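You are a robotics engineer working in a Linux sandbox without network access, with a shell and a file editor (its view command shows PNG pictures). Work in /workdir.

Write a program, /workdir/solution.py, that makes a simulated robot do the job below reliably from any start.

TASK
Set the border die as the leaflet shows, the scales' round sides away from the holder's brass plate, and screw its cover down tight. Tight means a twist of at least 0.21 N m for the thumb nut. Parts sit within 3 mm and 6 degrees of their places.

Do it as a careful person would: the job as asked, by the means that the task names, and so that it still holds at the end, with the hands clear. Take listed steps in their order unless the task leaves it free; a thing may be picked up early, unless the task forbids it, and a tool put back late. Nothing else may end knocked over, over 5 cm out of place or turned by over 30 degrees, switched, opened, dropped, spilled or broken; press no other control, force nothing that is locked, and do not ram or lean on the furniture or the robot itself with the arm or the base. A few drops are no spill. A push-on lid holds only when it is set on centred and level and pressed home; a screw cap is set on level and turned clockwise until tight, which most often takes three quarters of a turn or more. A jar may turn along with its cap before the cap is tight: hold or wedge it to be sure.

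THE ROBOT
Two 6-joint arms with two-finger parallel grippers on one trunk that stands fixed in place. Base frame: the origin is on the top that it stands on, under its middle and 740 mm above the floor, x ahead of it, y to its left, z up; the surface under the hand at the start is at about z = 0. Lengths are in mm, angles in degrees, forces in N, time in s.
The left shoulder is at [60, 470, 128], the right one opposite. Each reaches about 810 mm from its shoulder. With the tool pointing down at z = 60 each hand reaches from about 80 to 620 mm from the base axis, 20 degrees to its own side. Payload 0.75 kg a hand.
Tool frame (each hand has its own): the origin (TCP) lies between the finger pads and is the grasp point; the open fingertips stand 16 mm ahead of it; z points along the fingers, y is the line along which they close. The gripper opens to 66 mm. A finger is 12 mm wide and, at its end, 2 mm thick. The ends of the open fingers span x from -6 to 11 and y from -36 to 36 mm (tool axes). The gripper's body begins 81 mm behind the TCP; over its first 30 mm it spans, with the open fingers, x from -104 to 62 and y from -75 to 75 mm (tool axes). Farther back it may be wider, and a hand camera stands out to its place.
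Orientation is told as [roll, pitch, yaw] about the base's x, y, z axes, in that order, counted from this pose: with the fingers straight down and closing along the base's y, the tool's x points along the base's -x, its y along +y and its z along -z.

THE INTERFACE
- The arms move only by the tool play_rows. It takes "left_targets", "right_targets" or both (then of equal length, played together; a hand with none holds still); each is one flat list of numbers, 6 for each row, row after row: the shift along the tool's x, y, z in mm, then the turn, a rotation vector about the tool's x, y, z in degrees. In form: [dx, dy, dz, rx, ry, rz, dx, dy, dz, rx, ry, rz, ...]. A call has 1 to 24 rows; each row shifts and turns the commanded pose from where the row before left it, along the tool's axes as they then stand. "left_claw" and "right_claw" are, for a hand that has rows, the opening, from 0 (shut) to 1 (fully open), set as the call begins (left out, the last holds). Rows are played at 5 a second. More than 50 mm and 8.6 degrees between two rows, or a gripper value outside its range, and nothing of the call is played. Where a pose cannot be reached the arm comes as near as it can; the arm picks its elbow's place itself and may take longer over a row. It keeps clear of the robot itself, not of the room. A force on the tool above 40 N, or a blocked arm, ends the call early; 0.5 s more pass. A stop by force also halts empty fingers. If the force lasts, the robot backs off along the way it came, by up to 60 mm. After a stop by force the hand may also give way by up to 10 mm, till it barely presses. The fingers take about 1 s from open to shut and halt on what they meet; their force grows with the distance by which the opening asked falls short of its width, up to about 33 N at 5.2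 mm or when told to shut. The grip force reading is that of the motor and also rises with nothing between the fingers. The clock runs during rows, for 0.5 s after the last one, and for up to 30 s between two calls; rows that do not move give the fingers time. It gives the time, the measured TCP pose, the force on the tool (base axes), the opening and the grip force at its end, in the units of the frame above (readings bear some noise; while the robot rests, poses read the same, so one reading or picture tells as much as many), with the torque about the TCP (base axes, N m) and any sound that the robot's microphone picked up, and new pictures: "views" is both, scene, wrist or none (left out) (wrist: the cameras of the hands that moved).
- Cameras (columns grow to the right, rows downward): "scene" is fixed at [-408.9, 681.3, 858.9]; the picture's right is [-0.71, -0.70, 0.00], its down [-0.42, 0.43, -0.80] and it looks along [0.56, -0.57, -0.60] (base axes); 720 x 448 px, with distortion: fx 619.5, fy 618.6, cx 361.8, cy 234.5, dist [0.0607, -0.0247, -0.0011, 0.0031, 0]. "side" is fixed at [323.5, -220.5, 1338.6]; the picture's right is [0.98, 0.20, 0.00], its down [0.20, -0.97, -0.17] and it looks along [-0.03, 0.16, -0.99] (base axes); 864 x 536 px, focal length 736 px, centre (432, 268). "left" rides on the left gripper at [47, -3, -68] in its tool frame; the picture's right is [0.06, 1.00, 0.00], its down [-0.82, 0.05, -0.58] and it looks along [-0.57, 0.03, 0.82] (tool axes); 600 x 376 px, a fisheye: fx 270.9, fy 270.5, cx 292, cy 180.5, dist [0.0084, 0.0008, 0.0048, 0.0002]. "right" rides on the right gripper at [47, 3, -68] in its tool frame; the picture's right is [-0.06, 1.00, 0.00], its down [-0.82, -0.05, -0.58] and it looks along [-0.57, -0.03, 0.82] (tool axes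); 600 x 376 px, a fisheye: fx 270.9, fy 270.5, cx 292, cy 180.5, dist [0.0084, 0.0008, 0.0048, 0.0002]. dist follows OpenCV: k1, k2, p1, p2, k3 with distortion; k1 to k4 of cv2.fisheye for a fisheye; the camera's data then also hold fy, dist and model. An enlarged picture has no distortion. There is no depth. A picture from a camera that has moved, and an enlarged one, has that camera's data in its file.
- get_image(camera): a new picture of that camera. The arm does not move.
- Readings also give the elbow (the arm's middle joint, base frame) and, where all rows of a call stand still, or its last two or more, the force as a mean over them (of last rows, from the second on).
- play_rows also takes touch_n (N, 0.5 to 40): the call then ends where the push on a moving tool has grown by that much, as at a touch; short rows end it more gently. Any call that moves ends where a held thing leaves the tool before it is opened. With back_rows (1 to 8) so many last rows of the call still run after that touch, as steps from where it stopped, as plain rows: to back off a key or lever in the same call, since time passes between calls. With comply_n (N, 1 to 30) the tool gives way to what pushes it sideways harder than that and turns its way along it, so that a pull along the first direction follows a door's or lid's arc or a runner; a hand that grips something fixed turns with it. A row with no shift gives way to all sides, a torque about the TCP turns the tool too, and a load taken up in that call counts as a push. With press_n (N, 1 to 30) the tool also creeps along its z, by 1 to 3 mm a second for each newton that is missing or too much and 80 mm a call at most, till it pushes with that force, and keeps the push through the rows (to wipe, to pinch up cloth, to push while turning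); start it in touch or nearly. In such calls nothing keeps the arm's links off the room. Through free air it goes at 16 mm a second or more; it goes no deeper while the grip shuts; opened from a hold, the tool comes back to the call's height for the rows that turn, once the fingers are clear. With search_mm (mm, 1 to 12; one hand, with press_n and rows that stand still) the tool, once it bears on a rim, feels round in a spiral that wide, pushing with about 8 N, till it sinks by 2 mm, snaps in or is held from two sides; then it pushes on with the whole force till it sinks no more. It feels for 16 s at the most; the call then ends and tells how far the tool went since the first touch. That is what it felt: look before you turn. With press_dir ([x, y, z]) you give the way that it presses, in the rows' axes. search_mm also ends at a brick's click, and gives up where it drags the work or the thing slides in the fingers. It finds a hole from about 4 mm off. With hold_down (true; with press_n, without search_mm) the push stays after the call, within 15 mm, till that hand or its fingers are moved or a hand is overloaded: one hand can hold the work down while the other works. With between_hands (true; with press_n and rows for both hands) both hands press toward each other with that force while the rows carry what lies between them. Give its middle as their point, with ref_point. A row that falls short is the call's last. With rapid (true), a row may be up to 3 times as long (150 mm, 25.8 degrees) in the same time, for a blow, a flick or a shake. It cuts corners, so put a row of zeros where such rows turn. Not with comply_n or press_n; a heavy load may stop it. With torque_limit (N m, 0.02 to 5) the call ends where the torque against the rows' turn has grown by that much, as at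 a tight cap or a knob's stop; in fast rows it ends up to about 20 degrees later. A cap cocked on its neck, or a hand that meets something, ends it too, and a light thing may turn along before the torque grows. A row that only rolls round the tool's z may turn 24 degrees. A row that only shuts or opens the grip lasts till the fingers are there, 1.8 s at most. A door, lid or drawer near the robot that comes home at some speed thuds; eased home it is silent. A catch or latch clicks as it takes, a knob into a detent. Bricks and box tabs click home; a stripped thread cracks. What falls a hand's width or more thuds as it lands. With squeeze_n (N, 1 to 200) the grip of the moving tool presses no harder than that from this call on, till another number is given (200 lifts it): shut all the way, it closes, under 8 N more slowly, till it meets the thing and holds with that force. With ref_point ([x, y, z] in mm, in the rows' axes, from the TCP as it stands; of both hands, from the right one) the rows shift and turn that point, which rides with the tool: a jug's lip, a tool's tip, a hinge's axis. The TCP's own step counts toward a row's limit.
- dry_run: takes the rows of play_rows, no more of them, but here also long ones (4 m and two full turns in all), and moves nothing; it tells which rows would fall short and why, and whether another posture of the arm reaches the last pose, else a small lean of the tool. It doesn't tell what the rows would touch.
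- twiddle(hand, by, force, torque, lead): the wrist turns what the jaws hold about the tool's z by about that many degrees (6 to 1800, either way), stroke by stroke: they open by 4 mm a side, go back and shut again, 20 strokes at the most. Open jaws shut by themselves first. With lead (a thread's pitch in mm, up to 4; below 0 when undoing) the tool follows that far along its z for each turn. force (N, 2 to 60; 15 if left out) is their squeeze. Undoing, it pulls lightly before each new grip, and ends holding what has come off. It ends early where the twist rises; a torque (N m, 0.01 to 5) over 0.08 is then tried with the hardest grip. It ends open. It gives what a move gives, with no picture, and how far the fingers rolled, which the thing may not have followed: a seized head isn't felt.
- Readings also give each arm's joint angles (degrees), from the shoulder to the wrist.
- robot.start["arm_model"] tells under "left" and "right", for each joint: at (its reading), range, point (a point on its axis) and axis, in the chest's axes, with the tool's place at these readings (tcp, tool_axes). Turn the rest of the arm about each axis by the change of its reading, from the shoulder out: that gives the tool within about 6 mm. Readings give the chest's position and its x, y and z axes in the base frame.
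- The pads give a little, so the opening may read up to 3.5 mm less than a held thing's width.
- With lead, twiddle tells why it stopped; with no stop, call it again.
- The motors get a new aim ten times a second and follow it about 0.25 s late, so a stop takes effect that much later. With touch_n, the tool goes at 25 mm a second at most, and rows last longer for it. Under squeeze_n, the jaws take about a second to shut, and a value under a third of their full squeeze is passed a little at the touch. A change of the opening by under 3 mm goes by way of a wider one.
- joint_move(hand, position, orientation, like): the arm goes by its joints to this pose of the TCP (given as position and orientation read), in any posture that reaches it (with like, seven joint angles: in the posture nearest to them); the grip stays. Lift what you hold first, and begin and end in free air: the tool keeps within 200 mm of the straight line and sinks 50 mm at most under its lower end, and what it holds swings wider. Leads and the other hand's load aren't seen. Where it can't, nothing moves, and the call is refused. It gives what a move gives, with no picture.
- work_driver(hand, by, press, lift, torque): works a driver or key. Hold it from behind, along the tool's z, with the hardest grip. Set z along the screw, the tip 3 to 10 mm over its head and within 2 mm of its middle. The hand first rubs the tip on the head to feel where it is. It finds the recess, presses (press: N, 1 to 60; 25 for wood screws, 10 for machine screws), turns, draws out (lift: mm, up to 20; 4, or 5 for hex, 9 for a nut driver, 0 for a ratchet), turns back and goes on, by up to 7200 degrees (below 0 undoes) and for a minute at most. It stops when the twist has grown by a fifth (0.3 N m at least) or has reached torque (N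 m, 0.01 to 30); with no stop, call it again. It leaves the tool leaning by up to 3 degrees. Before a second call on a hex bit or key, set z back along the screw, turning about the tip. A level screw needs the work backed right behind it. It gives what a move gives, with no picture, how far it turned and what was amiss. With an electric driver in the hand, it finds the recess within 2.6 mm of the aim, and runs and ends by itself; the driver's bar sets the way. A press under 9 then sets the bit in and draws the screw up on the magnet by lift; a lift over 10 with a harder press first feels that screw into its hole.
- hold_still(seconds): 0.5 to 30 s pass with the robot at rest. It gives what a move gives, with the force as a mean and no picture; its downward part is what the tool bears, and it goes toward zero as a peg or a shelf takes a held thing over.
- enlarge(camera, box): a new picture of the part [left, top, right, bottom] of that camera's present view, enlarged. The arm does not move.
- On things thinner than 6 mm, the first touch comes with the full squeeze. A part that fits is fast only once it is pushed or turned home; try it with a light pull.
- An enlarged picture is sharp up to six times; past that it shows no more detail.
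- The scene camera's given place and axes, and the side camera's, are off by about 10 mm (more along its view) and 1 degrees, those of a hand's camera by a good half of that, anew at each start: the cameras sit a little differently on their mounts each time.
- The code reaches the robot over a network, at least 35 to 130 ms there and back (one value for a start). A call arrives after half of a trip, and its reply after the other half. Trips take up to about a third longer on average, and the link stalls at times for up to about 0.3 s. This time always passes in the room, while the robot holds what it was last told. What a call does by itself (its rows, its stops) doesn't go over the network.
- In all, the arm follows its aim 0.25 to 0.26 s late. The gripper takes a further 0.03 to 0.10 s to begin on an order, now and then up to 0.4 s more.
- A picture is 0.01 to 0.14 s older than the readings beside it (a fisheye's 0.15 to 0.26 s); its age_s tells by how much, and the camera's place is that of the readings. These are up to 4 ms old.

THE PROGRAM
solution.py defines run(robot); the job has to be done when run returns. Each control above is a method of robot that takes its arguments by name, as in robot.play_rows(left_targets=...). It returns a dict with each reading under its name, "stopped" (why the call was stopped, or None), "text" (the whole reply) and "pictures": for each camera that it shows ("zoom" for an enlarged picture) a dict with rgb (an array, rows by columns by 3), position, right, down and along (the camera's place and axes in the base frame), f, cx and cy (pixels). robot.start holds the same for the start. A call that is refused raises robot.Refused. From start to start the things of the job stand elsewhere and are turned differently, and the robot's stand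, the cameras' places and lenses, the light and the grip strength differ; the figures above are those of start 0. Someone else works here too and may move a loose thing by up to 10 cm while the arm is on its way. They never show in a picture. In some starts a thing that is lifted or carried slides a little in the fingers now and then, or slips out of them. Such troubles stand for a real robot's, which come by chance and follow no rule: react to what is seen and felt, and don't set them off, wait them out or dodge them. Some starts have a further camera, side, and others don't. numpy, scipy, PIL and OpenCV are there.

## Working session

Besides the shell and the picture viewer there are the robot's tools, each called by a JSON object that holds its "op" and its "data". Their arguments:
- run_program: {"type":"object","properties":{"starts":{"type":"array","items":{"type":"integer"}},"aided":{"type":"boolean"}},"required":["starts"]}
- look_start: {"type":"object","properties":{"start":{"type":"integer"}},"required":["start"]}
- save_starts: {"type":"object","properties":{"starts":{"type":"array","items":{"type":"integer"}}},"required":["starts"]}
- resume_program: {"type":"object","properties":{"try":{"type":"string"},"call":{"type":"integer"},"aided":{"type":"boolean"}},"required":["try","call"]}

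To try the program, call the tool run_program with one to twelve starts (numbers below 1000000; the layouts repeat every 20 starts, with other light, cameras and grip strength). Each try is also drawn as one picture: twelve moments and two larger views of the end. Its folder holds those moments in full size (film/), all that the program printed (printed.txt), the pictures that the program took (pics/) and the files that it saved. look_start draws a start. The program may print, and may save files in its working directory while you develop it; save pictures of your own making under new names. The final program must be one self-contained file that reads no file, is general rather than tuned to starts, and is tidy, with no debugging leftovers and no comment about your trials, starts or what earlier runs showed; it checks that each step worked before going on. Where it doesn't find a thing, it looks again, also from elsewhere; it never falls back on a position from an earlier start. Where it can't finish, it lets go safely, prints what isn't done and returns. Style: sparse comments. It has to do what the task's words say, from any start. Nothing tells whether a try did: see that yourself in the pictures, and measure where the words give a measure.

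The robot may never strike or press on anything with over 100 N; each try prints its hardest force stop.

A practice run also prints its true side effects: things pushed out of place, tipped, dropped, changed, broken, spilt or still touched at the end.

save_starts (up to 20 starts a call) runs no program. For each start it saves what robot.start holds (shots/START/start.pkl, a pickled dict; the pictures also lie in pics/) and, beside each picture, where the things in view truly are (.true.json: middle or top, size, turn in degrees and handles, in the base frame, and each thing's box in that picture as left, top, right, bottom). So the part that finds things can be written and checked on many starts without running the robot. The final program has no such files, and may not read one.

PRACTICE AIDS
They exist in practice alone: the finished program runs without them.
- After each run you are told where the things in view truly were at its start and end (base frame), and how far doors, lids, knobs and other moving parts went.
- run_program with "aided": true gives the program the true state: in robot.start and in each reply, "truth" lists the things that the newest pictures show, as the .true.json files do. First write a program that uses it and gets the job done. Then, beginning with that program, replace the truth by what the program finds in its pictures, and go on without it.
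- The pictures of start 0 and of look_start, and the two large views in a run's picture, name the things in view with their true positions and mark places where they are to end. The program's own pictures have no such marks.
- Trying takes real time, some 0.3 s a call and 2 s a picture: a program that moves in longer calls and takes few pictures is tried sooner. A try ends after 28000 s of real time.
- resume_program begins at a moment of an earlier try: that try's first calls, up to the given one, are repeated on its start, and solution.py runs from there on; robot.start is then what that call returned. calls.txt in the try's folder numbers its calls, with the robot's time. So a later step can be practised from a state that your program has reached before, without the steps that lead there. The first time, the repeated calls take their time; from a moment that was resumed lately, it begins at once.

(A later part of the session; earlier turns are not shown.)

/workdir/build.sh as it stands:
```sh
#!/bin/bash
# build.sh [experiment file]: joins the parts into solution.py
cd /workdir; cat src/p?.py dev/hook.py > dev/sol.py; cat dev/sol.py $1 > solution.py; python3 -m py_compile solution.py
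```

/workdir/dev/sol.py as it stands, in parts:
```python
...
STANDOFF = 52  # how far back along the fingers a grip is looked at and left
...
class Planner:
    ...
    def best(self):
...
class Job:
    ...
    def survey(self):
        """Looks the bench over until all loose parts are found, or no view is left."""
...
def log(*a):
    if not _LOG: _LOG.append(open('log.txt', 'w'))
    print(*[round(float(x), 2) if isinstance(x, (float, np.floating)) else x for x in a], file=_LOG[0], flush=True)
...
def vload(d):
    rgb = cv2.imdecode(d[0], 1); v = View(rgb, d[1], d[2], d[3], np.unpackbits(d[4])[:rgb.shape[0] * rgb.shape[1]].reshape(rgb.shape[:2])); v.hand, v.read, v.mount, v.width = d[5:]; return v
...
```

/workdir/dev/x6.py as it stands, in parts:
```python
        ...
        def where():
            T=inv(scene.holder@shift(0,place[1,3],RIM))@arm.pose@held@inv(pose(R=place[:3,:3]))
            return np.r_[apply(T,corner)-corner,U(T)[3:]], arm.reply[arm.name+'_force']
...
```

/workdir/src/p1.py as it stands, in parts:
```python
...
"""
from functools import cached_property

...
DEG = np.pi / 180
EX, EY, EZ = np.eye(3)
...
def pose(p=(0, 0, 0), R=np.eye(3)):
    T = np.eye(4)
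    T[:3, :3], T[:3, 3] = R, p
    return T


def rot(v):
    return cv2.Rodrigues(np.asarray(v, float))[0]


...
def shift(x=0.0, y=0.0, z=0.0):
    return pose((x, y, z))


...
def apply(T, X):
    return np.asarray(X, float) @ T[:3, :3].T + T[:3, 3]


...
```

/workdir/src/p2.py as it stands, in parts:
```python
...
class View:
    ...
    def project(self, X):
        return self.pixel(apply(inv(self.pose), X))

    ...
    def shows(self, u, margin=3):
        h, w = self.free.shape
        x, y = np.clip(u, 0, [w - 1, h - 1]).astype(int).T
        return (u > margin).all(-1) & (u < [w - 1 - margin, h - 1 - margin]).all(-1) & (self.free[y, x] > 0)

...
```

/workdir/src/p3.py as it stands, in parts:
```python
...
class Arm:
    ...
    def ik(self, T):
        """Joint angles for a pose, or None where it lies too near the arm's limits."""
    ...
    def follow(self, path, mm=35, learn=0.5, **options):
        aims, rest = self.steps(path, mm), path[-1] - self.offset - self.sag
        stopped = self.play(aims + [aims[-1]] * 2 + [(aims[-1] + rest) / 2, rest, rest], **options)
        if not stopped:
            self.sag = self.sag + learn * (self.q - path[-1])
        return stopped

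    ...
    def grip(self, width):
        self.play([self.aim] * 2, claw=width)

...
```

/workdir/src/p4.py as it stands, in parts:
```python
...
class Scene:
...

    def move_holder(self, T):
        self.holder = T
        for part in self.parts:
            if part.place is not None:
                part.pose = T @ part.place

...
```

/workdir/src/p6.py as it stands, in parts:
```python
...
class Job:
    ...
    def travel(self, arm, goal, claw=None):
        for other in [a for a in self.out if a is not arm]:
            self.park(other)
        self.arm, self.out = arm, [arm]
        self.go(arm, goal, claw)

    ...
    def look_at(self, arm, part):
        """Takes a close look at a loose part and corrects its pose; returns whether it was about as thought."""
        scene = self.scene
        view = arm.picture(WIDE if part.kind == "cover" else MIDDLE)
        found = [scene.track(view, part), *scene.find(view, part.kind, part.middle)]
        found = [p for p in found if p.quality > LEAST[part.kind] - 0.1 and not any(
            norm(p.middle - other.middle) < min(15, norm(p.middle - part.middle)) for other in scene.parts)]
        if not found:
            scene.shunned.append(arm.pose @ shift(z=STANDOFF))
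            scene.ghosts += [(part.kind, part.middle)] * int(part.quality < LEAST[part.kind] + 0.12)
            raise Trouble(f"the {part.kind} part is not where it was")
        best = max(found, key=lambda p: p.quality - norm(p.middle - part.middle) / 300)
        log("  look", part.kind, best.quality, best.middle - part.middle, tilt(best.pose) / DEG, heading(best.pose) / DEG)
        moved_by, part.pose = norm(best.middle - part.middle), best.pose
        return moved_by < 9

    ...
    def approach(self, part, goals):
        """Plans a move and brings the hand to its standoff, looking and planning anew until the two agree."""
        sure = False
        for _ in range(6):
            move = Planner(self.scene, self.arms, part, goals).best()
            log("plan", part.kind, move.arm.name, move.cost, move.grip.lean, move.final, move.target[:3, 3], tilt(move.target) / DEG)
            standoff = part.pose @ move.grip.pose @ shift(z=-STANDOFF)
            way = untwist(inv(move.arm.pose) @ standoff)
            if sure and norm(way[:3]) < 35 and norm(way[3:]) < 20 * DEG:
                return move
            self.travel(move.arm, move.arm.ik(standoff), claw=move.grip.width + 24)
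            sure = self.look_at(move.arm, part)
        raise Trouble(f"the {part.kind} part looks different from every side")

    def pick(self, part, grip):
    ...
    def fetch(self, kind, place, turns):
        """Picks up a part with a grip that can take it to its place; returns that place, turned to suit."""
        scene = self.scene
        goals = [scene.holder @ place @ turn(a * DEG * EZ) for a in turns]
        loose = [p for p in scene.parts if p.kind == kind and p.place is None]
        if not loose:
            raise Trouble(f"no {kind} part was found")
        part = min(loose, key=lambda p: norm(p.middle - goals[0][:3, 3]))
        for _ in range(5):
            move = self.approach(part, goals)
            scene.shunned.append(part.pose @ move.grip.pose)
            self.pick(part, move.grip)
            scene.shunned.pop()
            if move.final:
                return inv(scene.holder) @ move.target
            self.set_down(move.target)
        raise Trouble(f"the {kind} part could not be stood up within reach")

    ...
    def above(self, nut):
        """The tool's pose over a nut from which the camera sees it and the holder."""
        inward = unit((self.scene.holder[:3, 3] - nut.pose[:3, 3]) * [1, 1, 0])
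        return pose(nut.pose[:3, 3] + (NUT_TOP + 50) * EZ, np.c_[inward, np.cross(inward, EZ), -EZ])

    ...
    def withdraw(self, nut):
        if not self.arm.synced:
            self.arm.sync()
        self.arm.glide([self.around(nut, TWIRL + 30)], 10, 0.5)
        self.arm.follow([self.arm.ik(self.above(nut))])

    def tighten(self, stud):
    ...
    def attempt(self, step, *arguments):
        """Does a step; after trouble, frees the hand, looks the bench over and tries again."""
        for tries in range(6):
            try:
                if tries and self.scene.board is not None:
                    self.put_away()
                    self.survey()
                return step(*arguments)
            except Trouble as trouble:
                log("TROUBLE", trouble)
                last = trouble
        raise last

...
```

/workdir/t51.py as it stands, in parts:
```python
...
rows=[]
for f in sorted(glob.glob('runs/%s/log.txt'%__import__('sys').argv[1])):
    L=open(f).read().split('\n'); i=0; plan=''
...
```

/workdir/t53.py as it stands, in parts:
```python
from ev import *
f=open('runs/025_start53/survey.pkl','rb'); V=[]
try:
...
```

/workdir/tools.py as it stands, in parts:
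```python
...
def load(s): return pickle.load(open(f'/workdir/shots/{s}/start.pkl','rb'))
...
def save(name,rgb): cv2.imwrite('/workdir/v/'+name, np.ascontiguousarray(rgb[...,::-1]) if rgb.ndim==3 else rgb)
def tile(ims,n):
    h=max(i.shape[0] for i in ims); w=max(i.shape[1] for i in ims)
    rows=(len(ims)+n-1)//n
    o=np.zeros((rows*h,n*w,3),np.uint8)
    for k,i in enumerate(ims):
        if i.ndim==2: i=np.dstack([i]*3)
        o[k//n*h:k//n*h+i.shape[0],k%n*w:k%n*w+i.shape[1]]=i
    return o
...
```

```bash
cd /workdir; cat > t56.py <<'E'
from ev import *
ims=[]
for run in sorted(glob.glob('runs/02[45]*'),key=lambda r:int(r.split('start')[1])%20):
    n=int(run.split('start')[1])
    if n>59: continue
    f=open(run+'/survey.pkl','rb'); V=[vload(pickle.load(f)) for _ in range(8)]
    l=[x for x in open(run+'/log.txt') if x.startswith('leaflet')][0].replace('[',' ').replace(']',' ').split(); x0,sl,a,b=map(float,l[1:5])
    s,y=np.meshgrid(np.arange(115,0,-.5),np.arange(b,a,-.5)[:860],indexing='ij')
    X=apply(pose([x0,0,5],rot(-sl*DEG*EZ)),np.stack([s*.452,y,s*.892],-1)); best=np.zeros(s.shape+(3,),np.uint8); bd=np.full(s.shape,1e9)
    for v in V:
        u=v.project(X); ok=v.shows(u.reshape(-1,2)).reshape(s.shape); d=np.where(ok,norm(X-v.pose[:3,3],axis=2)+300*(v.pose[0,3]<330),1e9); im=cv2.remap(v.rgb,u.astype(np.float32),None,cv2.INTER_LINEAR)
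        best[d<bd]=im[d<bd]; bd=np.minimum(d,bd)
    ims.append(lab(cv2.resize(best,None,fx=.55,fy=.55,interpolation=cv2.INTER_AREA),n%20))
save('s.png',tile(ims,3))
E
python3 t56.py; cat /tmp/t55.txt
```

```text
(no output)
```

View /workdir/v/s.png

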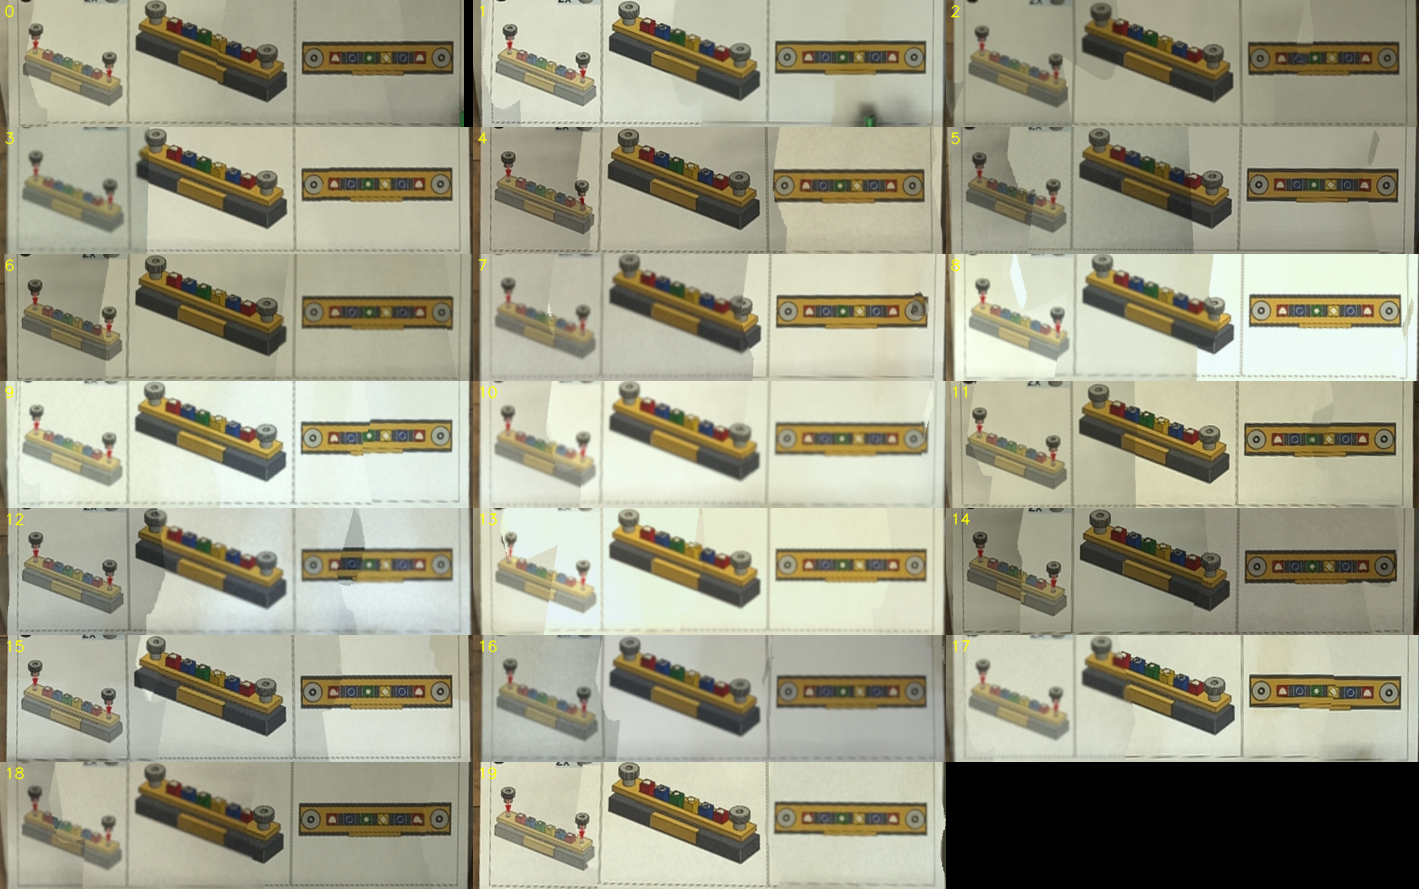

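```bash
cd /workdir; cat > ed.py <<'E'
def sub(p,*pairs):
    s=open(p).read()
    for a,b in pairs:
        assert s.count(a)==1,(p,a,s.count(a))
        s=s.replace(a,b)
    open(p,'w').write(s)
E
python3 - <<'E'
from ed import sub
sub('src/p6.py',
('''            scene.shunned.append(arm.pose @ shift(z=STANDOFF))
''',''),
('''            self.travel(move.arm, move.arm.ik(standoff), claw=move.grip.width + 24)
            sure = self.look_at(move.arm, part)
''','''            with self.scene.trying(part.pose @ move.grip.pose):
                self.travel(move.arm, move.arm.ik(standoff), claw=move.grip.width + 24)
                sure = self.look_at(move.arm, part)
'''),
('''            scene.shunned.append(part.pose @ move.grip.pose)
            self.pick(part, move.grip)
            scene.shunned.pop()
''','''            with scene.trying(part.pose @ move.grip.pose):
                self.pick(part, move.grip)
'''),
('''        self.arm.follow([self.arm.ik(self.above(nut))])
''','''        if (q := self.arm.ik(self.above(nut))) is not None:
            self.arm.follow([q])
'''),
('''            except Trouble as trouble:
                log("TROUBLE", trouble)''','''            except (Trouble, self.robot.Refused) as trouble:
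                log("TROUBLE", trouble)'''),
)
sub('src/p4.py',('''    def move_holder(self, T):''','''    @contextmanager
    def trying(self, tool):
        """A pose of the tool is shunned from now on if what is tried with it fails."""
        self.shunned.append(tool)
        yield
        self.shunned.pop()

    def move_holder(self, T):'''))
sub('src/p1.py',('from functools import','from contextlib import contextmanager\nfrom functools import'))
E
cat > t57.py <<'E'
import glob,sys,numpy as np
for f in sorted(glob.glob('runs/%s/log.txt'%sys.argv[1])):
    S=[]
    for l in open(f):
        if l.startswith('  twist'):
            w=l.split()
            if w[1]=='1': S.append([])
            S[-1].append((float(w[2]),float(w[3]),float(w[-1])))
    print(f.split('/')[1],' | '.join('n%d top %s idle %.2f F%.0f'%(len(s),' '.join('%.2f'%t for t in sorted(x[0] for x in s)[::-1][:4:3]),s[-1][1],s[-1][2]) for s in S))
E
python3 t57.py '02[45]*'; cat /tmp/t55.txt
```

```text
024_start40 n37 top 0.34 0.21 idle 0.06 F28 | n17 top 0.31 0.25 idle 0.10 F28 | n5 top 0.38 0.22 idle 0.07 F28
024_start41 
024_start42 
024_start43 
024_start45 n24 top 0.46 0.11 idle 0.07 F33 | n21 top 0.31 0.22 idle 0.05 F34 | n2 top 0.35 idle 0.05 F33
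024_start46 n24 top 0.37 0.12 idle 0.05 F33 | n20 top 0.28 0.23 idle 0.05 F32 | n3 top 0.36 idle 0.07 F34
024_start47 n28 top 0.43 0.18 idle 0.08 F33 | n10 top 0.34 0.23 idle 0.07 F33 | n4 top 0.46 0.25 idle 0.08 F33
024_start48 n27 top 0.42 0.20 idle 0.05 F33 | n18 top 0.29 0.23 idle 0.03 F33 | n2 top 0.36 idle 0.04 F33
024_start49 n24 top 0.44 0.11 idle 0.09 F33 | n22 top 0.35 0.22 idle 0.08 F33 | n3 top 0.34 idle 0.09 F33
024_start50 
024_start51 n28 top 0.36 0.24 idle 0.06 F21 | n20 top 0.27 0.19 idle 0.08 F21 | n5 top 0.37 0.21 idle 0.07 F21
024_start52 n28 top 0.32 0.11 idle 0.06 F33 | n9 top 0.32 0.25 idle 0.07 F33 | n3 top 0.39 idle 0.06 F33
025_start44 n28 top 0.38 0.28 idle 0.06 F30 | n26 top 0.45 0.30 idle 0.07 F31 | n8 top 0.38 0.30 idle 0.06 F31
025_start53 n32 top 0.44 0.35 idle 0.09 F33 | n25 top 0.47 0.29 idle 0.07 F34 | n11 top 0.45 0.39 idle 0.09 F33
025_start54 
025_start55 n26 top 0.52 0.33 idle 0.08 F33 | n26 top 0.40 0.38 idle 0.10 F33 | n5 top 0.50 0.28 idle 0.09 F33
025_start56 n27 top 0.31 0.30 idle 0.09 F33 | n25 top 0.38 0.30 idle 0.08 F33 | n9 top 0.48 0.29 idle 0.09 F33
025_start57 n26 top 0.39 0.29 idle 0.04 F28 | n30 top 0.45 0.29 idle 0.07 F28 | n5 top 0.45 0.31 idle 0.04 F28
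025_start58 n30 top 0.46 0.28 idle 0.08 F33 | n11 top 0.31 0.29 idle 0.07 F33 | n4 top 0.40 0.35 idle 0.08 F34
025_start59 n33 top 0.33 0.29 idle 0.07 F21 | n26 top 0.39 0.29 idle 0.06 F21 | n12 top 0.35 0.28 idle 0.06 F21
025_start61 
025_start62 n39 top 0.37 0.28 idle 0.08 F28 | n11 top 0.38 0.27 idle 0.03 F28 | n11 top 0.39 0.28 idle 0.08 F28
025_start63 n45 top 0.33 0.30 idle 0.10 F28 | n13 top 0.34 0.28 idle 0.04 F28 | n28 top 0.40 0.25 idle 0.07 F28 | n6 top 0.42 0.33 idle 0.04 F28
025_start70 n35 top 0.34 0.30 idle 0.07 F23 | n26 top 0.35 0.30 idle 0.08 F23 | n8 top 0.38 0.28 idle 0.07 F23
```

```bash
cd /workdir; ./build.sh; rm -rf src_026; cp -r src src_026; python3 t46.py '025_start54'
```

```text
025/54:58 n=8 18s tray 0.89 cover 0.92 die 0.96 nut 0.87 tumb 2   
025/54:189 n=8 14s tray 0.89 cover 0.92 die 0.97 nut 0.87 tumb 2   
```

{"op": "run_program", "data": {"starts": [74,81,72,73,60,65,66,68,71,82,67,69], "aided": true}}

```text
start 74: the program ran to its end; ended at 1330 s after 630 calls; force stops 0; side effects: none; picture: runs/026_start74/film.png
truly, at the start (base frame, mm): red scale die middle [355.0, 81.0, 35.0], turned 58.0 degrees; blue ring die middle [217.0, 191.0, 35.0], turned -64.0 degrees; green star die middle [461.0, -223.0, 23.0], turned 10.0 degrees; yellow diamond die middle [269.0, 242.0, 35.0], turned 99.0 degrees; blue ring die middle [351.0, 155.0, 35.0], turned 0.0 degrees; red scale die middle [486.0, 266.0, 10.0], turned 6.0 degrees; slotted cover middle [402.0, 30.0, 25.0], turned -90.0 degrees; thumb nut middle [302.0, 178.0, 25.0], turned 23.0 degrees; thumb nut middle [226.0, -179.0, 25.0], turned -166.0 degrees; die holder middle [294.0, 30.0, 42.0], turned -90.0 degrees; cream work board middle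 [320.0, 30.0, 10.0], turned -90.0 degrees; border die leaflet middle [565.0, 30.0, 133.0], turned -90.0 degrees; tumbler middle [306.0, -332.0, 29.0], turned -90.0 degrees; tumbler middle [225.0, -332.0, 29.0], turned -90.0 degrees; tumbler middle [306.0, -413.0, 29.0], turned -90.0 degrees; tumbler middle [225.0, -413.0, 29.0], turned -90.0 degrees
truly, at the end (base frame, mm): red scale die middle [296.0, 96.0, 45.0], turned -90.0 degrees; blue ring die middle [296.0, -8.0, 45.0], turned 0.0 degrees; green star die middle [296.0, 44.0, 45.0], turned -90.0 degrees; yellow diamond die middle [296.0, 17.0, 45.0], turned 180.0 degrees; blue ring die middle [296.0, 69.0, 45.0], turned 90.0 degrees; red scale die middle [296.0, -34.0, 45.0], turned -90.0 degrees; slotted cover middle [296.0, 31.0, 49.0], turned -90.0 degrees; thumb nut middle [296.0, 129.0, 66.0], turned 122.0 degrees; thumb nut middle [295.0, -67.0, 66.0], turned -34.0 degrees; tumbler middle [306.0, -413.0, 29.0], turned -90.0 degrees; tumbler middle [225.0, -413.0, 29.0], turned -90.0 degrees; tumbler middle [306.0, -494.0, 29.0], turned -90.0 degrees; tumbler middle [306.0, -332.0, 29.0], turned -90.0 degrees; tumbler middle [225.0, -494.0, 29.0], turned -90.0 degrees; tumbler middle [225.0, -332.0, 29.0], turned -90.0 degrees; shipping label middle [343.0, -620.0, 75.0], turned -90.0 degrees
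The border die is set and both nuts are tight.

start 81: the program ran to its end; ended at 1287 s after 558 calls; force stops 0; side effects: none; picture: runs/026_start81/film.png
truly, at the start (base frame, mm): red scale die middle [409.0, -186.0, 35.0], turned -35.0 degrees; blue ring die middle [235.0, 105.0, 35.0], turned -129.0 degrees; green star die middle [462.0, -138.0, 17.0], turned -4.0 degrees; yellow diamond die middle [356.0, -45.0, 35.0], turned -68.0 degrees; blue ring die middle [167.0, -68.0, 10.0], turned -91.0 degrees; red scale die middle [317.0, 274.0, 35.0], turned 48.0 degrees; slotted cover middle [402.0, 30.0, 25.0], turned -90.0 degrees; thumb nut middle [416.0, 234.0, 25.0], turned -164.0 degrees; thumb nut middle [230.0, -88.0, 25.0], turned 70.0 degrees; die holder middle [294.0, 30.0, 42.0], turned -90.0 degrees; cream work board middle [320.0, 30.0, 10.0], turned -90.0 degrees; tumbler middle [306.0, -332.0, 29.0], turned -90.0 degrees; tumbler middle [225.0, -332.0, 29.0], turned -90.0 degrees; tumbler middle [306.0, -413.0, 29.0], turned -90.0 degrees; border die leaflet middle [589.0, -4.0, 133.0], turned -95.0 degrees; tumbler middle [225.0, -413.0, 29.0], turned -90.0 degrees
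truly, at the end (base frame, mm): red scale die middle [295.0, -35.0, 45.0], turned -90.0 degrees; blue ring die middle [295.0, 69.0, 45.0], turned -90.0 degrees; green star die middle [295.0, 43.0, 45.0], turned 0.0 degrees; yellow diamond die middle [295.0, 17.0, 45.0], turned 0.0 degrees; blue ring die middle [295.0, -9.0, 45.0], turned 1.0 degrees; red scale die middle [295.0, 95.0, 45.0], turned -90.0 degrees; slotted cover middle [296.0, 29.0, 48.0], turned -90.0 degrees; thumb nut middle [295.0, 128.0, 66.0], turned -74.0 degrees; thumb nut middle [295.0, -68.0, 66.0], turned -65.0 degrees; tumbler middle [306.0, -413.0, 29.0], turned -90.0 degrees; tumbler middle [306.0, -494.0, 29.0], turned -90.0 degrees; tumbler middle [225.0, -413.0, 29.0], turned -90.0 degrees; tumbler middle [306.0, -332.0, 29.0], turned -90.0 degrees; tumbler middle [225.0, -494.0, 29.0], turned -90.0 degrees; tumbler middle [225.0, -332.0, 29.0], turned -90.0 degrees; shipping label middle [343.0, -620.0, 75.0], turned -90.0 degrees
The border die is set and both nuts are tight.

start 72: the program ran to its end; ended at 1238 s after 555 calls; force stops 0; side effects: none; picture: runs/026_start72/film.png
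truly, at the start (base frame, mm): red scale die middle [169.0, -50.0, 10.0], turned -180.0 degrees; blue ring die middle [149.0, 4.0, 10.0], turned -172.0 degrees; green star die middle [244.0, -173.0, 35.0], turned -29.0 degrees; yellow diamond die middle [185.0, 233.0, 23.0], turned -14.0 degrees; blue ring die middle [387.0, -152.0, 35.0], turned 124.0 degrees; red scale die middle [150.0, 289.0, 10.0], turned -85.0 degrees; slotted cover middle [402.0, 30.0, 25.0], turned -90.0 degrees; thumb nut middle [291.0, 214.0, 25.0], turned -46.0 degrees; thumb nut middle [270.0, -119.0, 25.0], turned 119.0 degrees; die holder middle [294.0, 30.0, 42.0], turned -90.0 degrees; cream work board middle [320.0, 30.0, 10.0], turned -90.0 degrees; tumbler middle [306.0, -332.0, 29.0], turned -90.0 degrees; tumbler middle [306.0, -413.0, 29.0], turned -90.0 degrees; tumbler middle [225.0, -332.0, 29.0], turned -90.0 degrees; tumbler middle [225.0, -413.0, 29.0], turned -90.0 degrees; border die leaflet middle [562.0, -39.0, 133.0], turned -92.0 degrees
truly, at the end (base frame, mm): red scale die middle [296.0, 95.0, 45.0], turned -90.0 degrees; blue ring die middle [295.0, 69.0, 45.0], turned 180.0 degrees; green star die middle [295.0, 43.0, 45.0], turned 0.0 degrees; yellow diamond die middle [295.0, 17.0, 45.0], turned 0.0 degrees; blue ring die middle [295.0, -8.0, 45.0], turned 180.0 degrees; red scale die middle [295.0, -34.0, 45.0], turned -90.0 degrees; slotted cover middle [296.0, 29.0, 49.0], turned 90.0 degrees; thumb nut middle [295.0, 128.0, 66.0], turned 94.0 degrees; thumb nut middle [294.0, -68.0, 66.0], turned -87.0 degrees; tumbler middle [306.0, -413.0, 29.0], turned -90.0 degrees; tumbler middle [225.0, -413.0, 29.0], turned -90.0 degrees; tumbler middle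 [306.0, -494.0, 29.0], turned -90.0 degrees; tumbler middle [306.0, -332.0, 29.0], turned -90.0 degrees; tumbler middle [225.0, -494.0, 29.0], turned -90.0 degrees; tumbler middle [225.0, -332.0, 29.0], turned -90.0 degrees; shipping label middle [343.0, -620.0, 75.0], turned -90.0 degrees
The border die is set and both nuts are tight.

start 73: the program ran to its end; ended at 1094 s after 506 calls; force stops 0; side effects: none; picture: runs/026_start73/film.png
truly, at the start (base frame, mm): red scale die middle [424.0, -237.0, 35.0], turned 39.0 degrees; blue ring die middle [436.0, 255.0, 35.0], turned -109.0 degrees; green star die middle [176.0, -142.0, 23.0], turned -7.0 degrees; yellow diamond die middle [206.0, 244.0, 35.0], turned -115.0 degrees; blue ring die middle [353.0, -31.0, 35.0], turned 103.0 degrees; red scale die middle [187.0, 33.0, 23.0], turned 4.0 degrees; slotted cover middle [402.0, 30.0, 25.0], turned -90.0 degrees; thumb nut middle [338.0, 214.0, 25.0], turned -11.0 degrees; thumb nut middle [233.0, -60.0, 25.0], turned 23.0 degrees; die holder middle [294.0, 30.0, 42.0], turned -90.0 degrees; cream work board middle [320.0, 30.0, 10.0], turned -90.0 degrees; tumbler middle [306.0, -332.0, 29.0], turned -90.0 degrees; border die leaflet middle [584.0, 22.0, 133.0], turned -87.0 degrees; tumbler middle [225.0, -332.0, 29.0], turned -90.0 degrees; tumbler middle [306.0, -413.0, 29.0], turned -90.0 degrees; tumbler middle [225.0, -413.0, 29.0], turned -90.0 degrees
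truly, at the end (base frame, mm): red scale die middle [295.0, -34.0, 45.0], turned -90.0 degrees; blue ring die middle [296.0, -8.0, 45.0], turned -90.0 degrees; green star die middle [296.0, 44.0, 45.0], turned 0.0 degrees; yellow diamond die middle [296.0, 18.0, 45.0], turned -90.0 degrees; blue ring die middle [296.0, 70.0, 45.0], turned 180.0 degrees; red scale die middle [296.0, 96.0, 45.0], turned -90.0 degrees; slotted cover middle [296.0, 30.0, 48.0], turned -90.0 degrees; thumb nut middle [296.0, 129.0, 66.0], turned 139.0 degrees; thumb nut middle [295.0, -67.0, 66.0], turned -113.0 degrees; tumbler middle [306.0, -413.0, 29.0], turned -90.0 degrees; tumbler middle [225.0, -413.0, 29.0], turned -90.0 degrees; tumbler middle [306.0, -494.0, 29.0], turned -90.0 degrees; tumbler middle [306.0, -332.0, 29.0], turned -90.0 degrees; tumbler middle [225.0, -494.0, 29.0], turned -90.0 degrees; tumbler middle [225.0, -332.0, 29.0], turned -90.0 degrees; shipping label middle [343.0, -620.0, 75.0], turned -90.0 degrees
The border die is set and both nuts are tight.

start 60: the program ran to its end; ended at 1176 s after 473 calls; force stops 0; side effects: none; picture: runs/026_start60/film.png
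truly, at the start (base frame, mm): red scale die middle [186.0, 26.0, 23.0], turned -72.0 degrees; blue ring die middle [269.0, -124.0, 35.0], turned 119.0 degrees; green star die middle [462.0, -205.0, 20.0], turned -91.0 degrees; yellow diamond die middle [296.0, 211.0, 35.0], turned 150.0 degrees; blue ring die middle [243.0, 120.0, 35.0], turned 4.0 degrees; red scale die middle [407.0, 181.0, 35.0], turned 7.0 degrees; slotted cover middle [402.0, 30.0, 25.0], turned -90.0 degrees; thumb nut middle [190.0, 115.0, 13.0], turned 112.0 degrees; thumb nut middle [398.0, -293.0, 13.0], turned -54.0 degrees; tumbler middle [306.0, -332.0, 29.0], turned -90.0 degrees; die holder middle [294.0, 30.0, 42.0], turned -90.0 degrees; cream work board middle [320.0, 30.0, 10.0], turned -90.0 degrees; tumbler middle [306.0, -413.0, 29.0], turned -90.0 degrees; tumbler middle [225.0, -332.0, 29.0], turned -90.0 degrees; tumbler middle [225.0, -413.0, 29.0], turned -90.0 degrees; border die leaflet middle [576.0, 2.0, 133.0], turned -92.0 degrees
truly, at the end (base frame, mm): red scale die middle [295.0, 95.0, 45.0], turned -90.0 degrees; blue ring die middle [295.0, -8.0, 45.0], turned 180.0 degrees; green star die middle [295.0, 43.0, 45.0], turned -90.0 degrees; yellow diamond die middle [295.0, 17.0, 45.0], turned -180.0 degrees; blue ring die middle [295.0, 69.0, 45.0], turned 90.0 degrees; red scale die middle [295.0, -35.0, 45.0], turned -90.0 degrees; slotted cover middle [296.0, 29.0, 49.0], turned -90.0 degrees; thumb nut middle [295.0, 128.0, 67.0], turned 31.0 degrees; thumb nut middle [372.0, -274.0, 13.0], turned 43.0 degrees; tumbler middle [306.0, -413.0, 29.0], turned -90.0 degrees; tumbler middle [225.0, -413.0, 29.0], turned -90.0 degrees; tumbler middle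 [306.0, -494.0, 29.0], turned -90.0 degrees; tumbler middle [306.0, -332.0, 29.0], turned -90.0 degrees; tumbler middle [225.0, -494.0, 29.0], turned -90.0 degrees; tumbler middle [225.0, -332.0, 29.0], turned -90.0 degrees; shipping label middle [343.0, -620.0, 75.0], turned -90.0 degrees
Stopped: the nut part is not where it was. Not done: running the nuts down, tightening the nuts, the last check.

start 65: the program ran to its end; ended at 1230 s after 579 calls; force stops 0; side effects: none; picture: runs/026_start65/film.png
truly, at the start (base frame, mm): red scale die middle [376.0, -266.0, 23.0], turned 64.0 degrees; blue ring die middle [156.0, -103.0, 10.0], turned 0.0 degrees; green star die middle [162.0, 11.0, 23.0], turned 97.0 degrees; yellow diamond die middle [180.0, 166.0, 23.0], turned -50.0 degrees; blue ring die middle [283.0, -280.0, 23.0], turned -134.0 degrees; red scale die middle [222.0, 110.0, 35.0], turned -132.0 degrees; slotted cover middle [402.0, 30.0, 25.0], turned -90.0 degrees; thumb nut middle [416.0, 252.0, 25.0], turned 178.0 degrees; thumb nut middle [263.0, -147.0, 25.0], turned 30.0 degrees; die holder middle [294.0, 30.0, 42.0], turned -90.0 degrees; cream work board middle [320.0, 30.0, 10.0], turned -90.0 degrees; border die leaflet middle [572.0, 32.0, 133.0], turned -95.0 degrees; tumbler middle [306.0, -332.0, 29.0], turned -90.0 degrees; tumbler middle [225.0, -332.0, 29.0], turned -90.0 degrees; tumbler middle [306.0, -413.0, 29.0], turned -90.0 degrees; tumbler middle [225.0, -413.0, 29.0], turned -90.0 degrees
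truly, at the end (base frame, mm): red scale die middle [294.0, -35.0, 45.0], turned -91.0 degrees; blue ring die middle [295.0, 69.0, 45.0], turned 0.0 degrees; green star die middle [295.0, 43.0, 45.0], turned 179.0 degrees; yellow diamond die middle [294.0, 17.0, 45.0], turned 0.0 degrees; blue ring die middle [294.0, -9.0, 45.0], turned -91.0 degrees; red scale die middle [295.0, 95.0, 45.0], turned -90.0 degrees; slotted cover middle [294.0, 31.0, 48.0], turned -91.0 degrees; thumb nut middle [295.0, 128.0, 66.0], turned -145.0 degrees; thumb nut middle [293.0, -68.0, 66.0], turned -102.0 degrees; tumbler middle [306.0, -413.0, 29.0], turned -90.0 degrees; tumbler middle [225.0, -413.0, 29.0], turned -90.0 degrees; tumbler middle [306.0, -494.0, 29.0], turned -90.0 degrees; tumbler middle [306.0, -332.0, 29.0], turned -90.0 degrees; tumbler middle [225.0, -494.0, 29.0], turned -90.0 degrees; tumbler middle [225.0, -332.0, 29.0], turned -90.0 degrees; shipping label middle [343.0, -620.0, 75.0], turned -90.0 degrees
The border die is set and both nuts are tight.

start 66: the program ran to its end; ended at 1112 s after 518 calls; force stops 0; side effects: none; picture: runs/026_start66/film.png
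truly, at the start (base frame, mm): red scale die middle [403.0, -180.0, 35.0], turned -68.0 degrees; blue ring die middle [353.0, 76.0, 35.0], turned -176.0 degrees; green star die middle [223.0, -62.0, 35.0], turned 51.0 degrees; yellow diamond die middle [165.0, 159.0, 23.0], turned -156.0 degrees; blue ring die middle [156.0, 94.0, 10.0], turned 96.0 degrees; red scale die middle [211.0, 181.0, 35.0], turned 172.0 degrees; slotted cover middle [402.0, 30.0, 25.0], turned -90.0 degrees; thumb nut middle [351.0, 270.0, 25.0], turned -56.0 degrees; thumb nut middle [243.0, -226.0, 25.0], turned 76.0 degrees; die holder middle [294.0, 30.0, 42.0], turned -90.0 degrees; cream work board middle [320.0, 30.0, 10.0], turned -90.0 degrees; border die leaflet middle [578.0, 50.0, 133.0], turned -91.0 degrees; tumbler middle [306.0, -332.0, 29.0], turned -90.0 degrees; tumbler middle [225.0, -332.0, 29.0], turned -90.0 degrees; tumbler middle [306.0, -413.0, 29.0], turned -90.0 degrees; tumbler middle [225.0, -413.0, 29.0], turned -90.0 degrees
truly, at the end (base frame, mm): red scale die middle [296.0, -34.0, 45.0], turned -90.0 degrees; blue ring die middle [296.0, 69.0, 45.0], turned -90.0 degrees; green star die middle [296.0, 44.0, 45.0], turned 90.0 degrees; yellow diamond die middle [296.0, 17.0, 45.0], turned -90.0 degrees; blue ring die middle [296.0, -8.0, 45.0], turned -90.0 degrees; red scale die middle [296.0, 95.0, 45.0], turned -90.0 degrees; slotted cover middle [297.0, 30.0, 48.0], turned -90.0 degrees; thumb nut middle [296.0, 129.0, 66.0], turned 8.0 degrees; thumb nut middle [295.0, -67.0, 66.0], turned -55.0 degrees; tumbler middle [306.0, -413.0, 29.0], turned -90.0 degrees; tumbler middle [225.0, -413.0, 29.0], turned -90.0 degrees; tumbler middle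 [306.0, -494.0, 29.0], turned -90.0 degrees; tumbler middle [225.0, -494.0, 29.0], turned -90.0 degrees; tumbler middle [306.0, -332.0, 29.0], turned -90.0 degrees; tumbler middle [225.0, -332.0, 29.0], turned -90.0 degrees; shipping label middle [343.0, -620.0, 75.0], turned -90.0 degrees
The border die is set and both nuts are tight.

start 68: the program ran to its end; ended at 1231 s after 583 calls; force stops 0; side effects: none; picture: runs/026_start68/film.png
truly, at the start (base frame, mm): red scale die middle [397.0, -304.0, 10.0], turned 99.0 degrees; blue ring die middle [168.0, 35.0, 23.0], turned 144.0 degrees; green star die middle [440.0, -265.0, 23.0], turned -1.0 degrees; yellow diamond die middle [183.0, 87.0, 23.0], turned 131.0 degrees; blue ring die middle [240.0, -20.0, 35.0], turned 31.0 degrees; red scale die middle [223.0, 81.0, 35.0], turned 105.0 degrees; slotted cover middle [402.0, 30.0, 25.0], turned -90.0 degrees; thumb nut middle [247.0, 184.0, 25.0], turned -137.0 degrees; thumb nut middle [376.0, -146.0, 25.0], turned -126.0 degrees; die holder middle [294.0, 30.0, 42.0], turned -90.0 degrees; cream work board middle [320.0, 30.0, 10.0], turned -90.0 degrees; tumbler middle [306.0, -332.0, 29.0], turned -90.0 degrees; border die leaflet middle [584.0, 57.0, 133.0], turned -87.0 degrees; tumbler middle [225.0, -332.0, 29.0], turned -90.0 degrees; tumbler middle [306.0, -413.0, 29.0], turned -90.0 degrees; tumbler middle [225.0, -413.0, 29.0], turned -90.0 degrees
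truly, at the end (base frame, mm): red scale die middle [296.0, -33.0, 45.0], turned -90.0 degrees; blue ring die middle [296.0, -7.0, 45.0], turned 180.0 degrees; green star die middle [296.0, 44.0, 45.0], turned 90.0 degrees; yellow diamond die middle [296.0, 18.0, 45.0], turned -180.0 degrees; blue ring die middle [296.0, 70.0, 45.0], turned 90.0 degrees; red scale die middle [296.0, 96.0, 45.0], turned -90.0 degrees; slotted cover middle [297.0, 30.0, 48.0], turned -90.0 degrees; thumb nut middle [296.0, 129.0, 66.0], turned -70.0 degrees; thumb nut middle [295.0, -67.0, 66.0], turned 102.0 degrees; tumbler middle [306.0, -413.0, 29.0], turned -90.0 degrees; tumbler middle [306.0, -494.0, 29.0], turned -90.0 degrees; tumbler middle [225.0, -413.0, 29.0], turned -90.0 degrees; tumbler middle [306.0, -332.0, 29.0], turned -90.0 degrees; tumbler middle [225.0, -494.0, 29.0], turned -90.0 degrees; tumbler middle [225.0, -332.0, 29.0], turned -90.0 degrees; shipping label middle [343.0, -620.0, 75.0], turned -90.0 degrees
The border die is set and both nuts are tight.

start 71: the program ran to its end; ended at 1242 s after 601 calls; force stops 0; side effects: none; picture: runs/026_start71/film.png
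truly, at the start (base frame, mm): red scale die middle [243.0, -57.0, 35.0], turned -20.0 degrees; blue ring die middle [427.0, 272.0, 35.0], turned -25.0 degrees; green star die middle [470.0, -238.0, 10.0], turned 171.0 degrees; yellow diamond die middle [154.0, 138.0, 23.0], turned -165.0 degrees; blue ring die middle [369.0, -296.0, 23.0], turned 61.0 degrees; red scale die middle [209.0, 130.0, 35.0], turned 2.0 degrees; slotted cover middle [402.0, 30.0, 25.0], turned -90.0 degrees; thumb nut middle [156.0, 195.0, 13.0], turned 146.0 degrees; thumb nut middle [181.0, -35.0, 13.0], turned 15.0 degrees; die holder middle [294.0, 30.0, 42.0], turned -90.0 degrees; cream work board middle [320.0, 30.0, 10.0], turned -90.0 degrees; tumbler middle [306.0, -332.0, 29.0], turned -90.0 degrees; border die leaflet middle [584.0, -5.0, 133.0], turned -92.0 degrees; tumbler middle [225.0, -332.0, 29.0], turned -90.0 degrees; tumbler middle [306.0, -413.0, 29.0], turned -90.0 degrees; tumbler middle [225.0, -413.0, 29.0], turned -90.0 degrees
truly, at the end (base frame, mm): red scale die middle [295.0, -34.0, 45.0], turned -90.0 degrees; blue ring die middle [295.0, 69.0, 45.0], turned 0.0 degrees; green star die middle [295.0, 43.0, 45.0], turned -90.0 degrees; yellow diamond die middle [295.0, 17.0, 45.0], turned -90.0 degrees; blue ring die middle [295.0, -8.0, 45.0], turned 89.0 degrees; red scale die middle [296.0, 95.0, 45.0], turned -90.0 degrees; slotted cover middle [296.0, 30.0, 48.0], turned -90.0 degrees; thumb nut middle [296.0, 128.0, 66.0], turned -151.0 degrees; thumb nut middle [294.0, -68.0, 66.0], turned -116.0 degrees; tumbler middle [306.0, -413.0, 29.0], turned -90.0 degrees; tumbler middle [225.0, -413.0, 29.0], turned -90.0 degrees; tumbler middle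 [306.0, -494.0, 29.0], turned -90.0 degrees; tumbler middle [306.0, -332.0, 29.0], turned -90.0 degrees; tumbler middle [225.0, -494.0, 29.0], turned -90.0 degrees; tumbler middle [225.0, -332.0, 29.0], turned -90.0 degrees; shipping label middle [343.0, -620.0, 75.0], turned -90.0 degrees
The border die is set and both nuts are tight.

start 82: the program ran to its end; ended at 1468 s after 695 calls; force stops 0; side effects: none; picture: runs/026_start82/film.png
truly, at the start (base frame, mm): red scale die middle [183.0, 46.0, 23.0], turned -75.0 degrees; blue ring die middle [156.0, -149.0, 10.0], turned -108.0 degrees; green star die middle [314.0, -374.0, 23.0], turned -146.0 degrees; yellow diamond die middle [214.0, 126.0, 35.0], turned 70.0 degrees; blue ring die middle [295.0, -290.0, 35.0], turned -44.0 degrees; red scale die middle [439.0, 107.0, 35.0], turned 71.0 degrees; slotted cover middle [402.0, -70.0, 25.0], turned -90.0 degrees; thumb nut middle [323.0, 104.0, 25.0], turned 125.0 degrees; thumb nut middle [186.0, -296.0, 14.0], turned 7.0 degrees; tumbler middle [306.0, -432.0, 29.0], turned -90.0 degrees; unfinished tray middle [375.0, 425.0, 21.0], turned -150.0 degrees; tumbler middle [306.0, -513.0, 29.0], turned -90.0 degrees; tumbler middle [225.0, -432.0, 29.0], turned -90.0 degrees; tumbler middle [225.0, -513.0, 29.0], turned -90.0 degrees; tumbler middle [306.0, -594.0, 29.0], turned -90.0 degrees; tumbler middle [225.0, -594.0, 29.0], turned -90.0 degrees
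truly, at the end (base frame, mm): red scale die middle [296.0, -5.0, 45.0], turned -91.0 degrees; blue ring die middle [296.0, -30.0, 45.0], turned -91.0 degrees; green star die middle [295.0, -57.0, 45.0], turned -90.0 degrees; yellow diamond die middle [295.0, -82.0, 45.0], turned 89.0 degrees; blue ring die middle [295.0, -109.0, 45.0], turned 0.0 degrees; red scale die middle [295.0, -135.0, 45.0], turned -91.0 degrees; slotted cover middle [296.0, -69.0, 49.0], turned -91.0 degrees; thumb nut middle [296.0, 28.0, 66.0], turned -63.0 degrees; thumb nut middle [294.0, -168.0, 66.0], turned -67.0 degrees; tumbler middle [306.0, -432.0, 29.0], turned -90.0 degrees; tumbler middle [225.0, -432.0, 29.0], turned -90.0 degrees; tumbler middle [306.0, -513.0, 29.0], turned -90.0 degrees; tumbler middle [225.0, -513.0, 29.0], turned -90.0 degrees; unfinished tray middle [375.0, 425.0, 21.0], turned -150.0 degrees; tumbler middle [306.0, -594.0, 29.0], turned -90.0 degrees; tumbler middle [225.0, -594.0, 29.0], turned -90.0 degrees
The border die is set and both nuts are tight.

start 67: the program ran to its end; ended at 1036 s after 480 calls; force stops 0; side effects: none; picture: runs/026_start67/film.png
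truly, at the start (base frame, mm): red scale die middle [171.0, 29.0, 23.0], turned -114.0 degrees; blue ring die middle [176.0, 131.0, 23.0], turned 84.0 degrees; green star die middle [211.0, -206.0, 35.0], turned -125.0 degrees; yellow diamond die middle [220.0, 235.0, 35.0], turned -33.0 degrees; blue ring die middle [353.0, -201.0, 35.0], turned -22.0 degrees; red scale die middle [183.0, -17.0, 23.0], turned -139.0 degrees; slotted cover middle [402.0, 30.0, 25.0], turned -90.0 degrees; thumb nut middle [168.0, 235.0, 13.0], turned -51.0 degrees; thumb nut middle [178.0, -105.0, 13.0], turned 74.0 degrees; tumbler middle [306.0, -332.0, 29.0], turned -90.0 degrees; die holder middle [294.0, 30.0, 42.0], turned -90.0 degrees; tumbler middle [306.0, -413.0, 29.0], turned -90.0 degrees; tumbler middle [225.0, -332.0, 29.0], turned -90.0 degrees; cream work board middle [320.0, 30.0, 10.0], turned -90.0 degrees; tumbler middle [225.0, -413.0, 29.0], turned -90.0 degrees; tumbler middle [306.0, -494.0, 29.0], turned -90.0 degrees
truly, at the end (base frame, mm): red scale die middle [295.0, 95.0, 45.0], turned -90.0 degrees; blue ring die middle [295.0, 70.0, 45.0], turned 0.0 degrees; green star die middle [295.0, 44.0, 45.0], turned -90.0 degrees; yellow diamond die middle [295.0, 18.0, 45.0], turned 0.0 degrees; blue ring die middle [295.0, -8.0, 45.0], turned 0.0 degrees; red scale die middle [295.0, -34.0, 45.0], turned -90.0 degrees; slotted cover middle [295.0, 30.0, 49.0], turned -90.0 degrees; thumb nut middle [296.0, 128.0, 66.0], turned -14.0 degrees; thumb nut middle [294.0, -68.0, 66.0], turned -101.0 degrees; tumbler middle [306.0, -413.0, 29.0], turned -90.0 degrees; tumbler middle [306.0, -494.0, 29.0], turned -90.0 degrees; tumbler middle [225.0,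 -413.0, 29.0], turned -90.0 degrees; tumbler middle [306.0, -332.0, 29.0], turned -90.0 degrees; tumbler middle [225.0, -494.0, 29.0], turned -90.0 degrees; tumbler middle [225.0, -332.0, 29.0], turned -90.0 degrees; shipping label middle [343.0, -620.0, 75.0], turned -90.0 degrees
The border die is set and both nuts are tight.

start 69: the program ran to its end; ended at 1398 s after 516 calls; force stops 0; side effects: none; picture: runs/026_start69/film.png
truly, at the start (base frame, mm): red scale die middle [320.0, -232.0, 35.0], turned 154.0 degrees; blue ring die middle [176.0, 209.0, 23.0], turned 117.0 degrees; green star die middle [172.0, -93.0, 23.0], turned -132.0 degrees; yellow diamond die middle [428.0, 236.0, 35.0], turned 179.0 degrees; blue ring die middle [464.0, -266.0, 23.0], turned 51.0 degrees; red scale die middle [245.0, 29.0, 35.0], turned 103.0 degrees; slotted cover middle [402.0, 30.0, 25.0], turned -90.0 degrees; thumb nut middle [364.0, 211.0, 25.0], turned -171.0 degrees; thumb nut middle [301.0, -152.0, 25.0], turned -125.0 degrees; unfinished tray middle [375.0, 525.0, 21.0], turned -150.0 degrees; tumbler middle [306.0, -332.0, 29.0], turned -90.0 degrees; tumbler middle [225.0, -332.0, 29.0], turned -90.0 degrees; tumbler middle [306.0, -413.0, 29.0], turned -90.0 degrees; tumbler middle [225.0, -413.0, 29.0], turned -90.0 degrees; tumbler middle [306.0, -494.0, 29.0], turned -90.0 degrees; tumbler middle [225.0, -494.0, 29.0], turned -90.0 degrees
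truly, at the end (base frame, mm): red scale die middle [295.0, -34.0, 45.0], turned -90.0 degrees; blue ring die middle [295.0, 69.0, 45.0], turned -179.0 degrees; green star die middle [294.0, 44.0, 45.0], turned -90.0 degrees; yellow diamond die middle [295.0, 17.0, 45.0], turned -90.0 degrees; blue ring die middle [295.0, -8.0, 45.0], turned 0.0 degrees; red scale die middle [295.0, 95.0, 45.0], turned -90.0 degrees; slotted cover middle [295.0, 30.0, 49.0], turned -90.0 degrees; thumb nut middle [294.0, 129.0, 67.0], turned 105.0 degrees; thumb nut middle [369.0, -143.0, 27.0], turned -83.0 degrees; tumbler middle [306.0, -413.0, 29.0], turned -90.0 degrees; tumbler middle [225.0, -413.0, 29.0], turned -90.0 degrees; tumbler middle [306.0, -494.0, 29.0], turned -90.0 degrees; tumbler middle [306.0, -332.0, 29.0], turned -90.0 degrees; tumbler middle [225.0, -494.0, 29.0], turned -90.0 degrees; tumbler middle [225.0, -332.0, 29.0], turned -90.0 degrees; shipping label middle [343.0, -620.0, 75.0], turned -90.0 degrees
Stopped: no nut part was found. Not done: running the nuts down, tightening the nuts, the last check.
```

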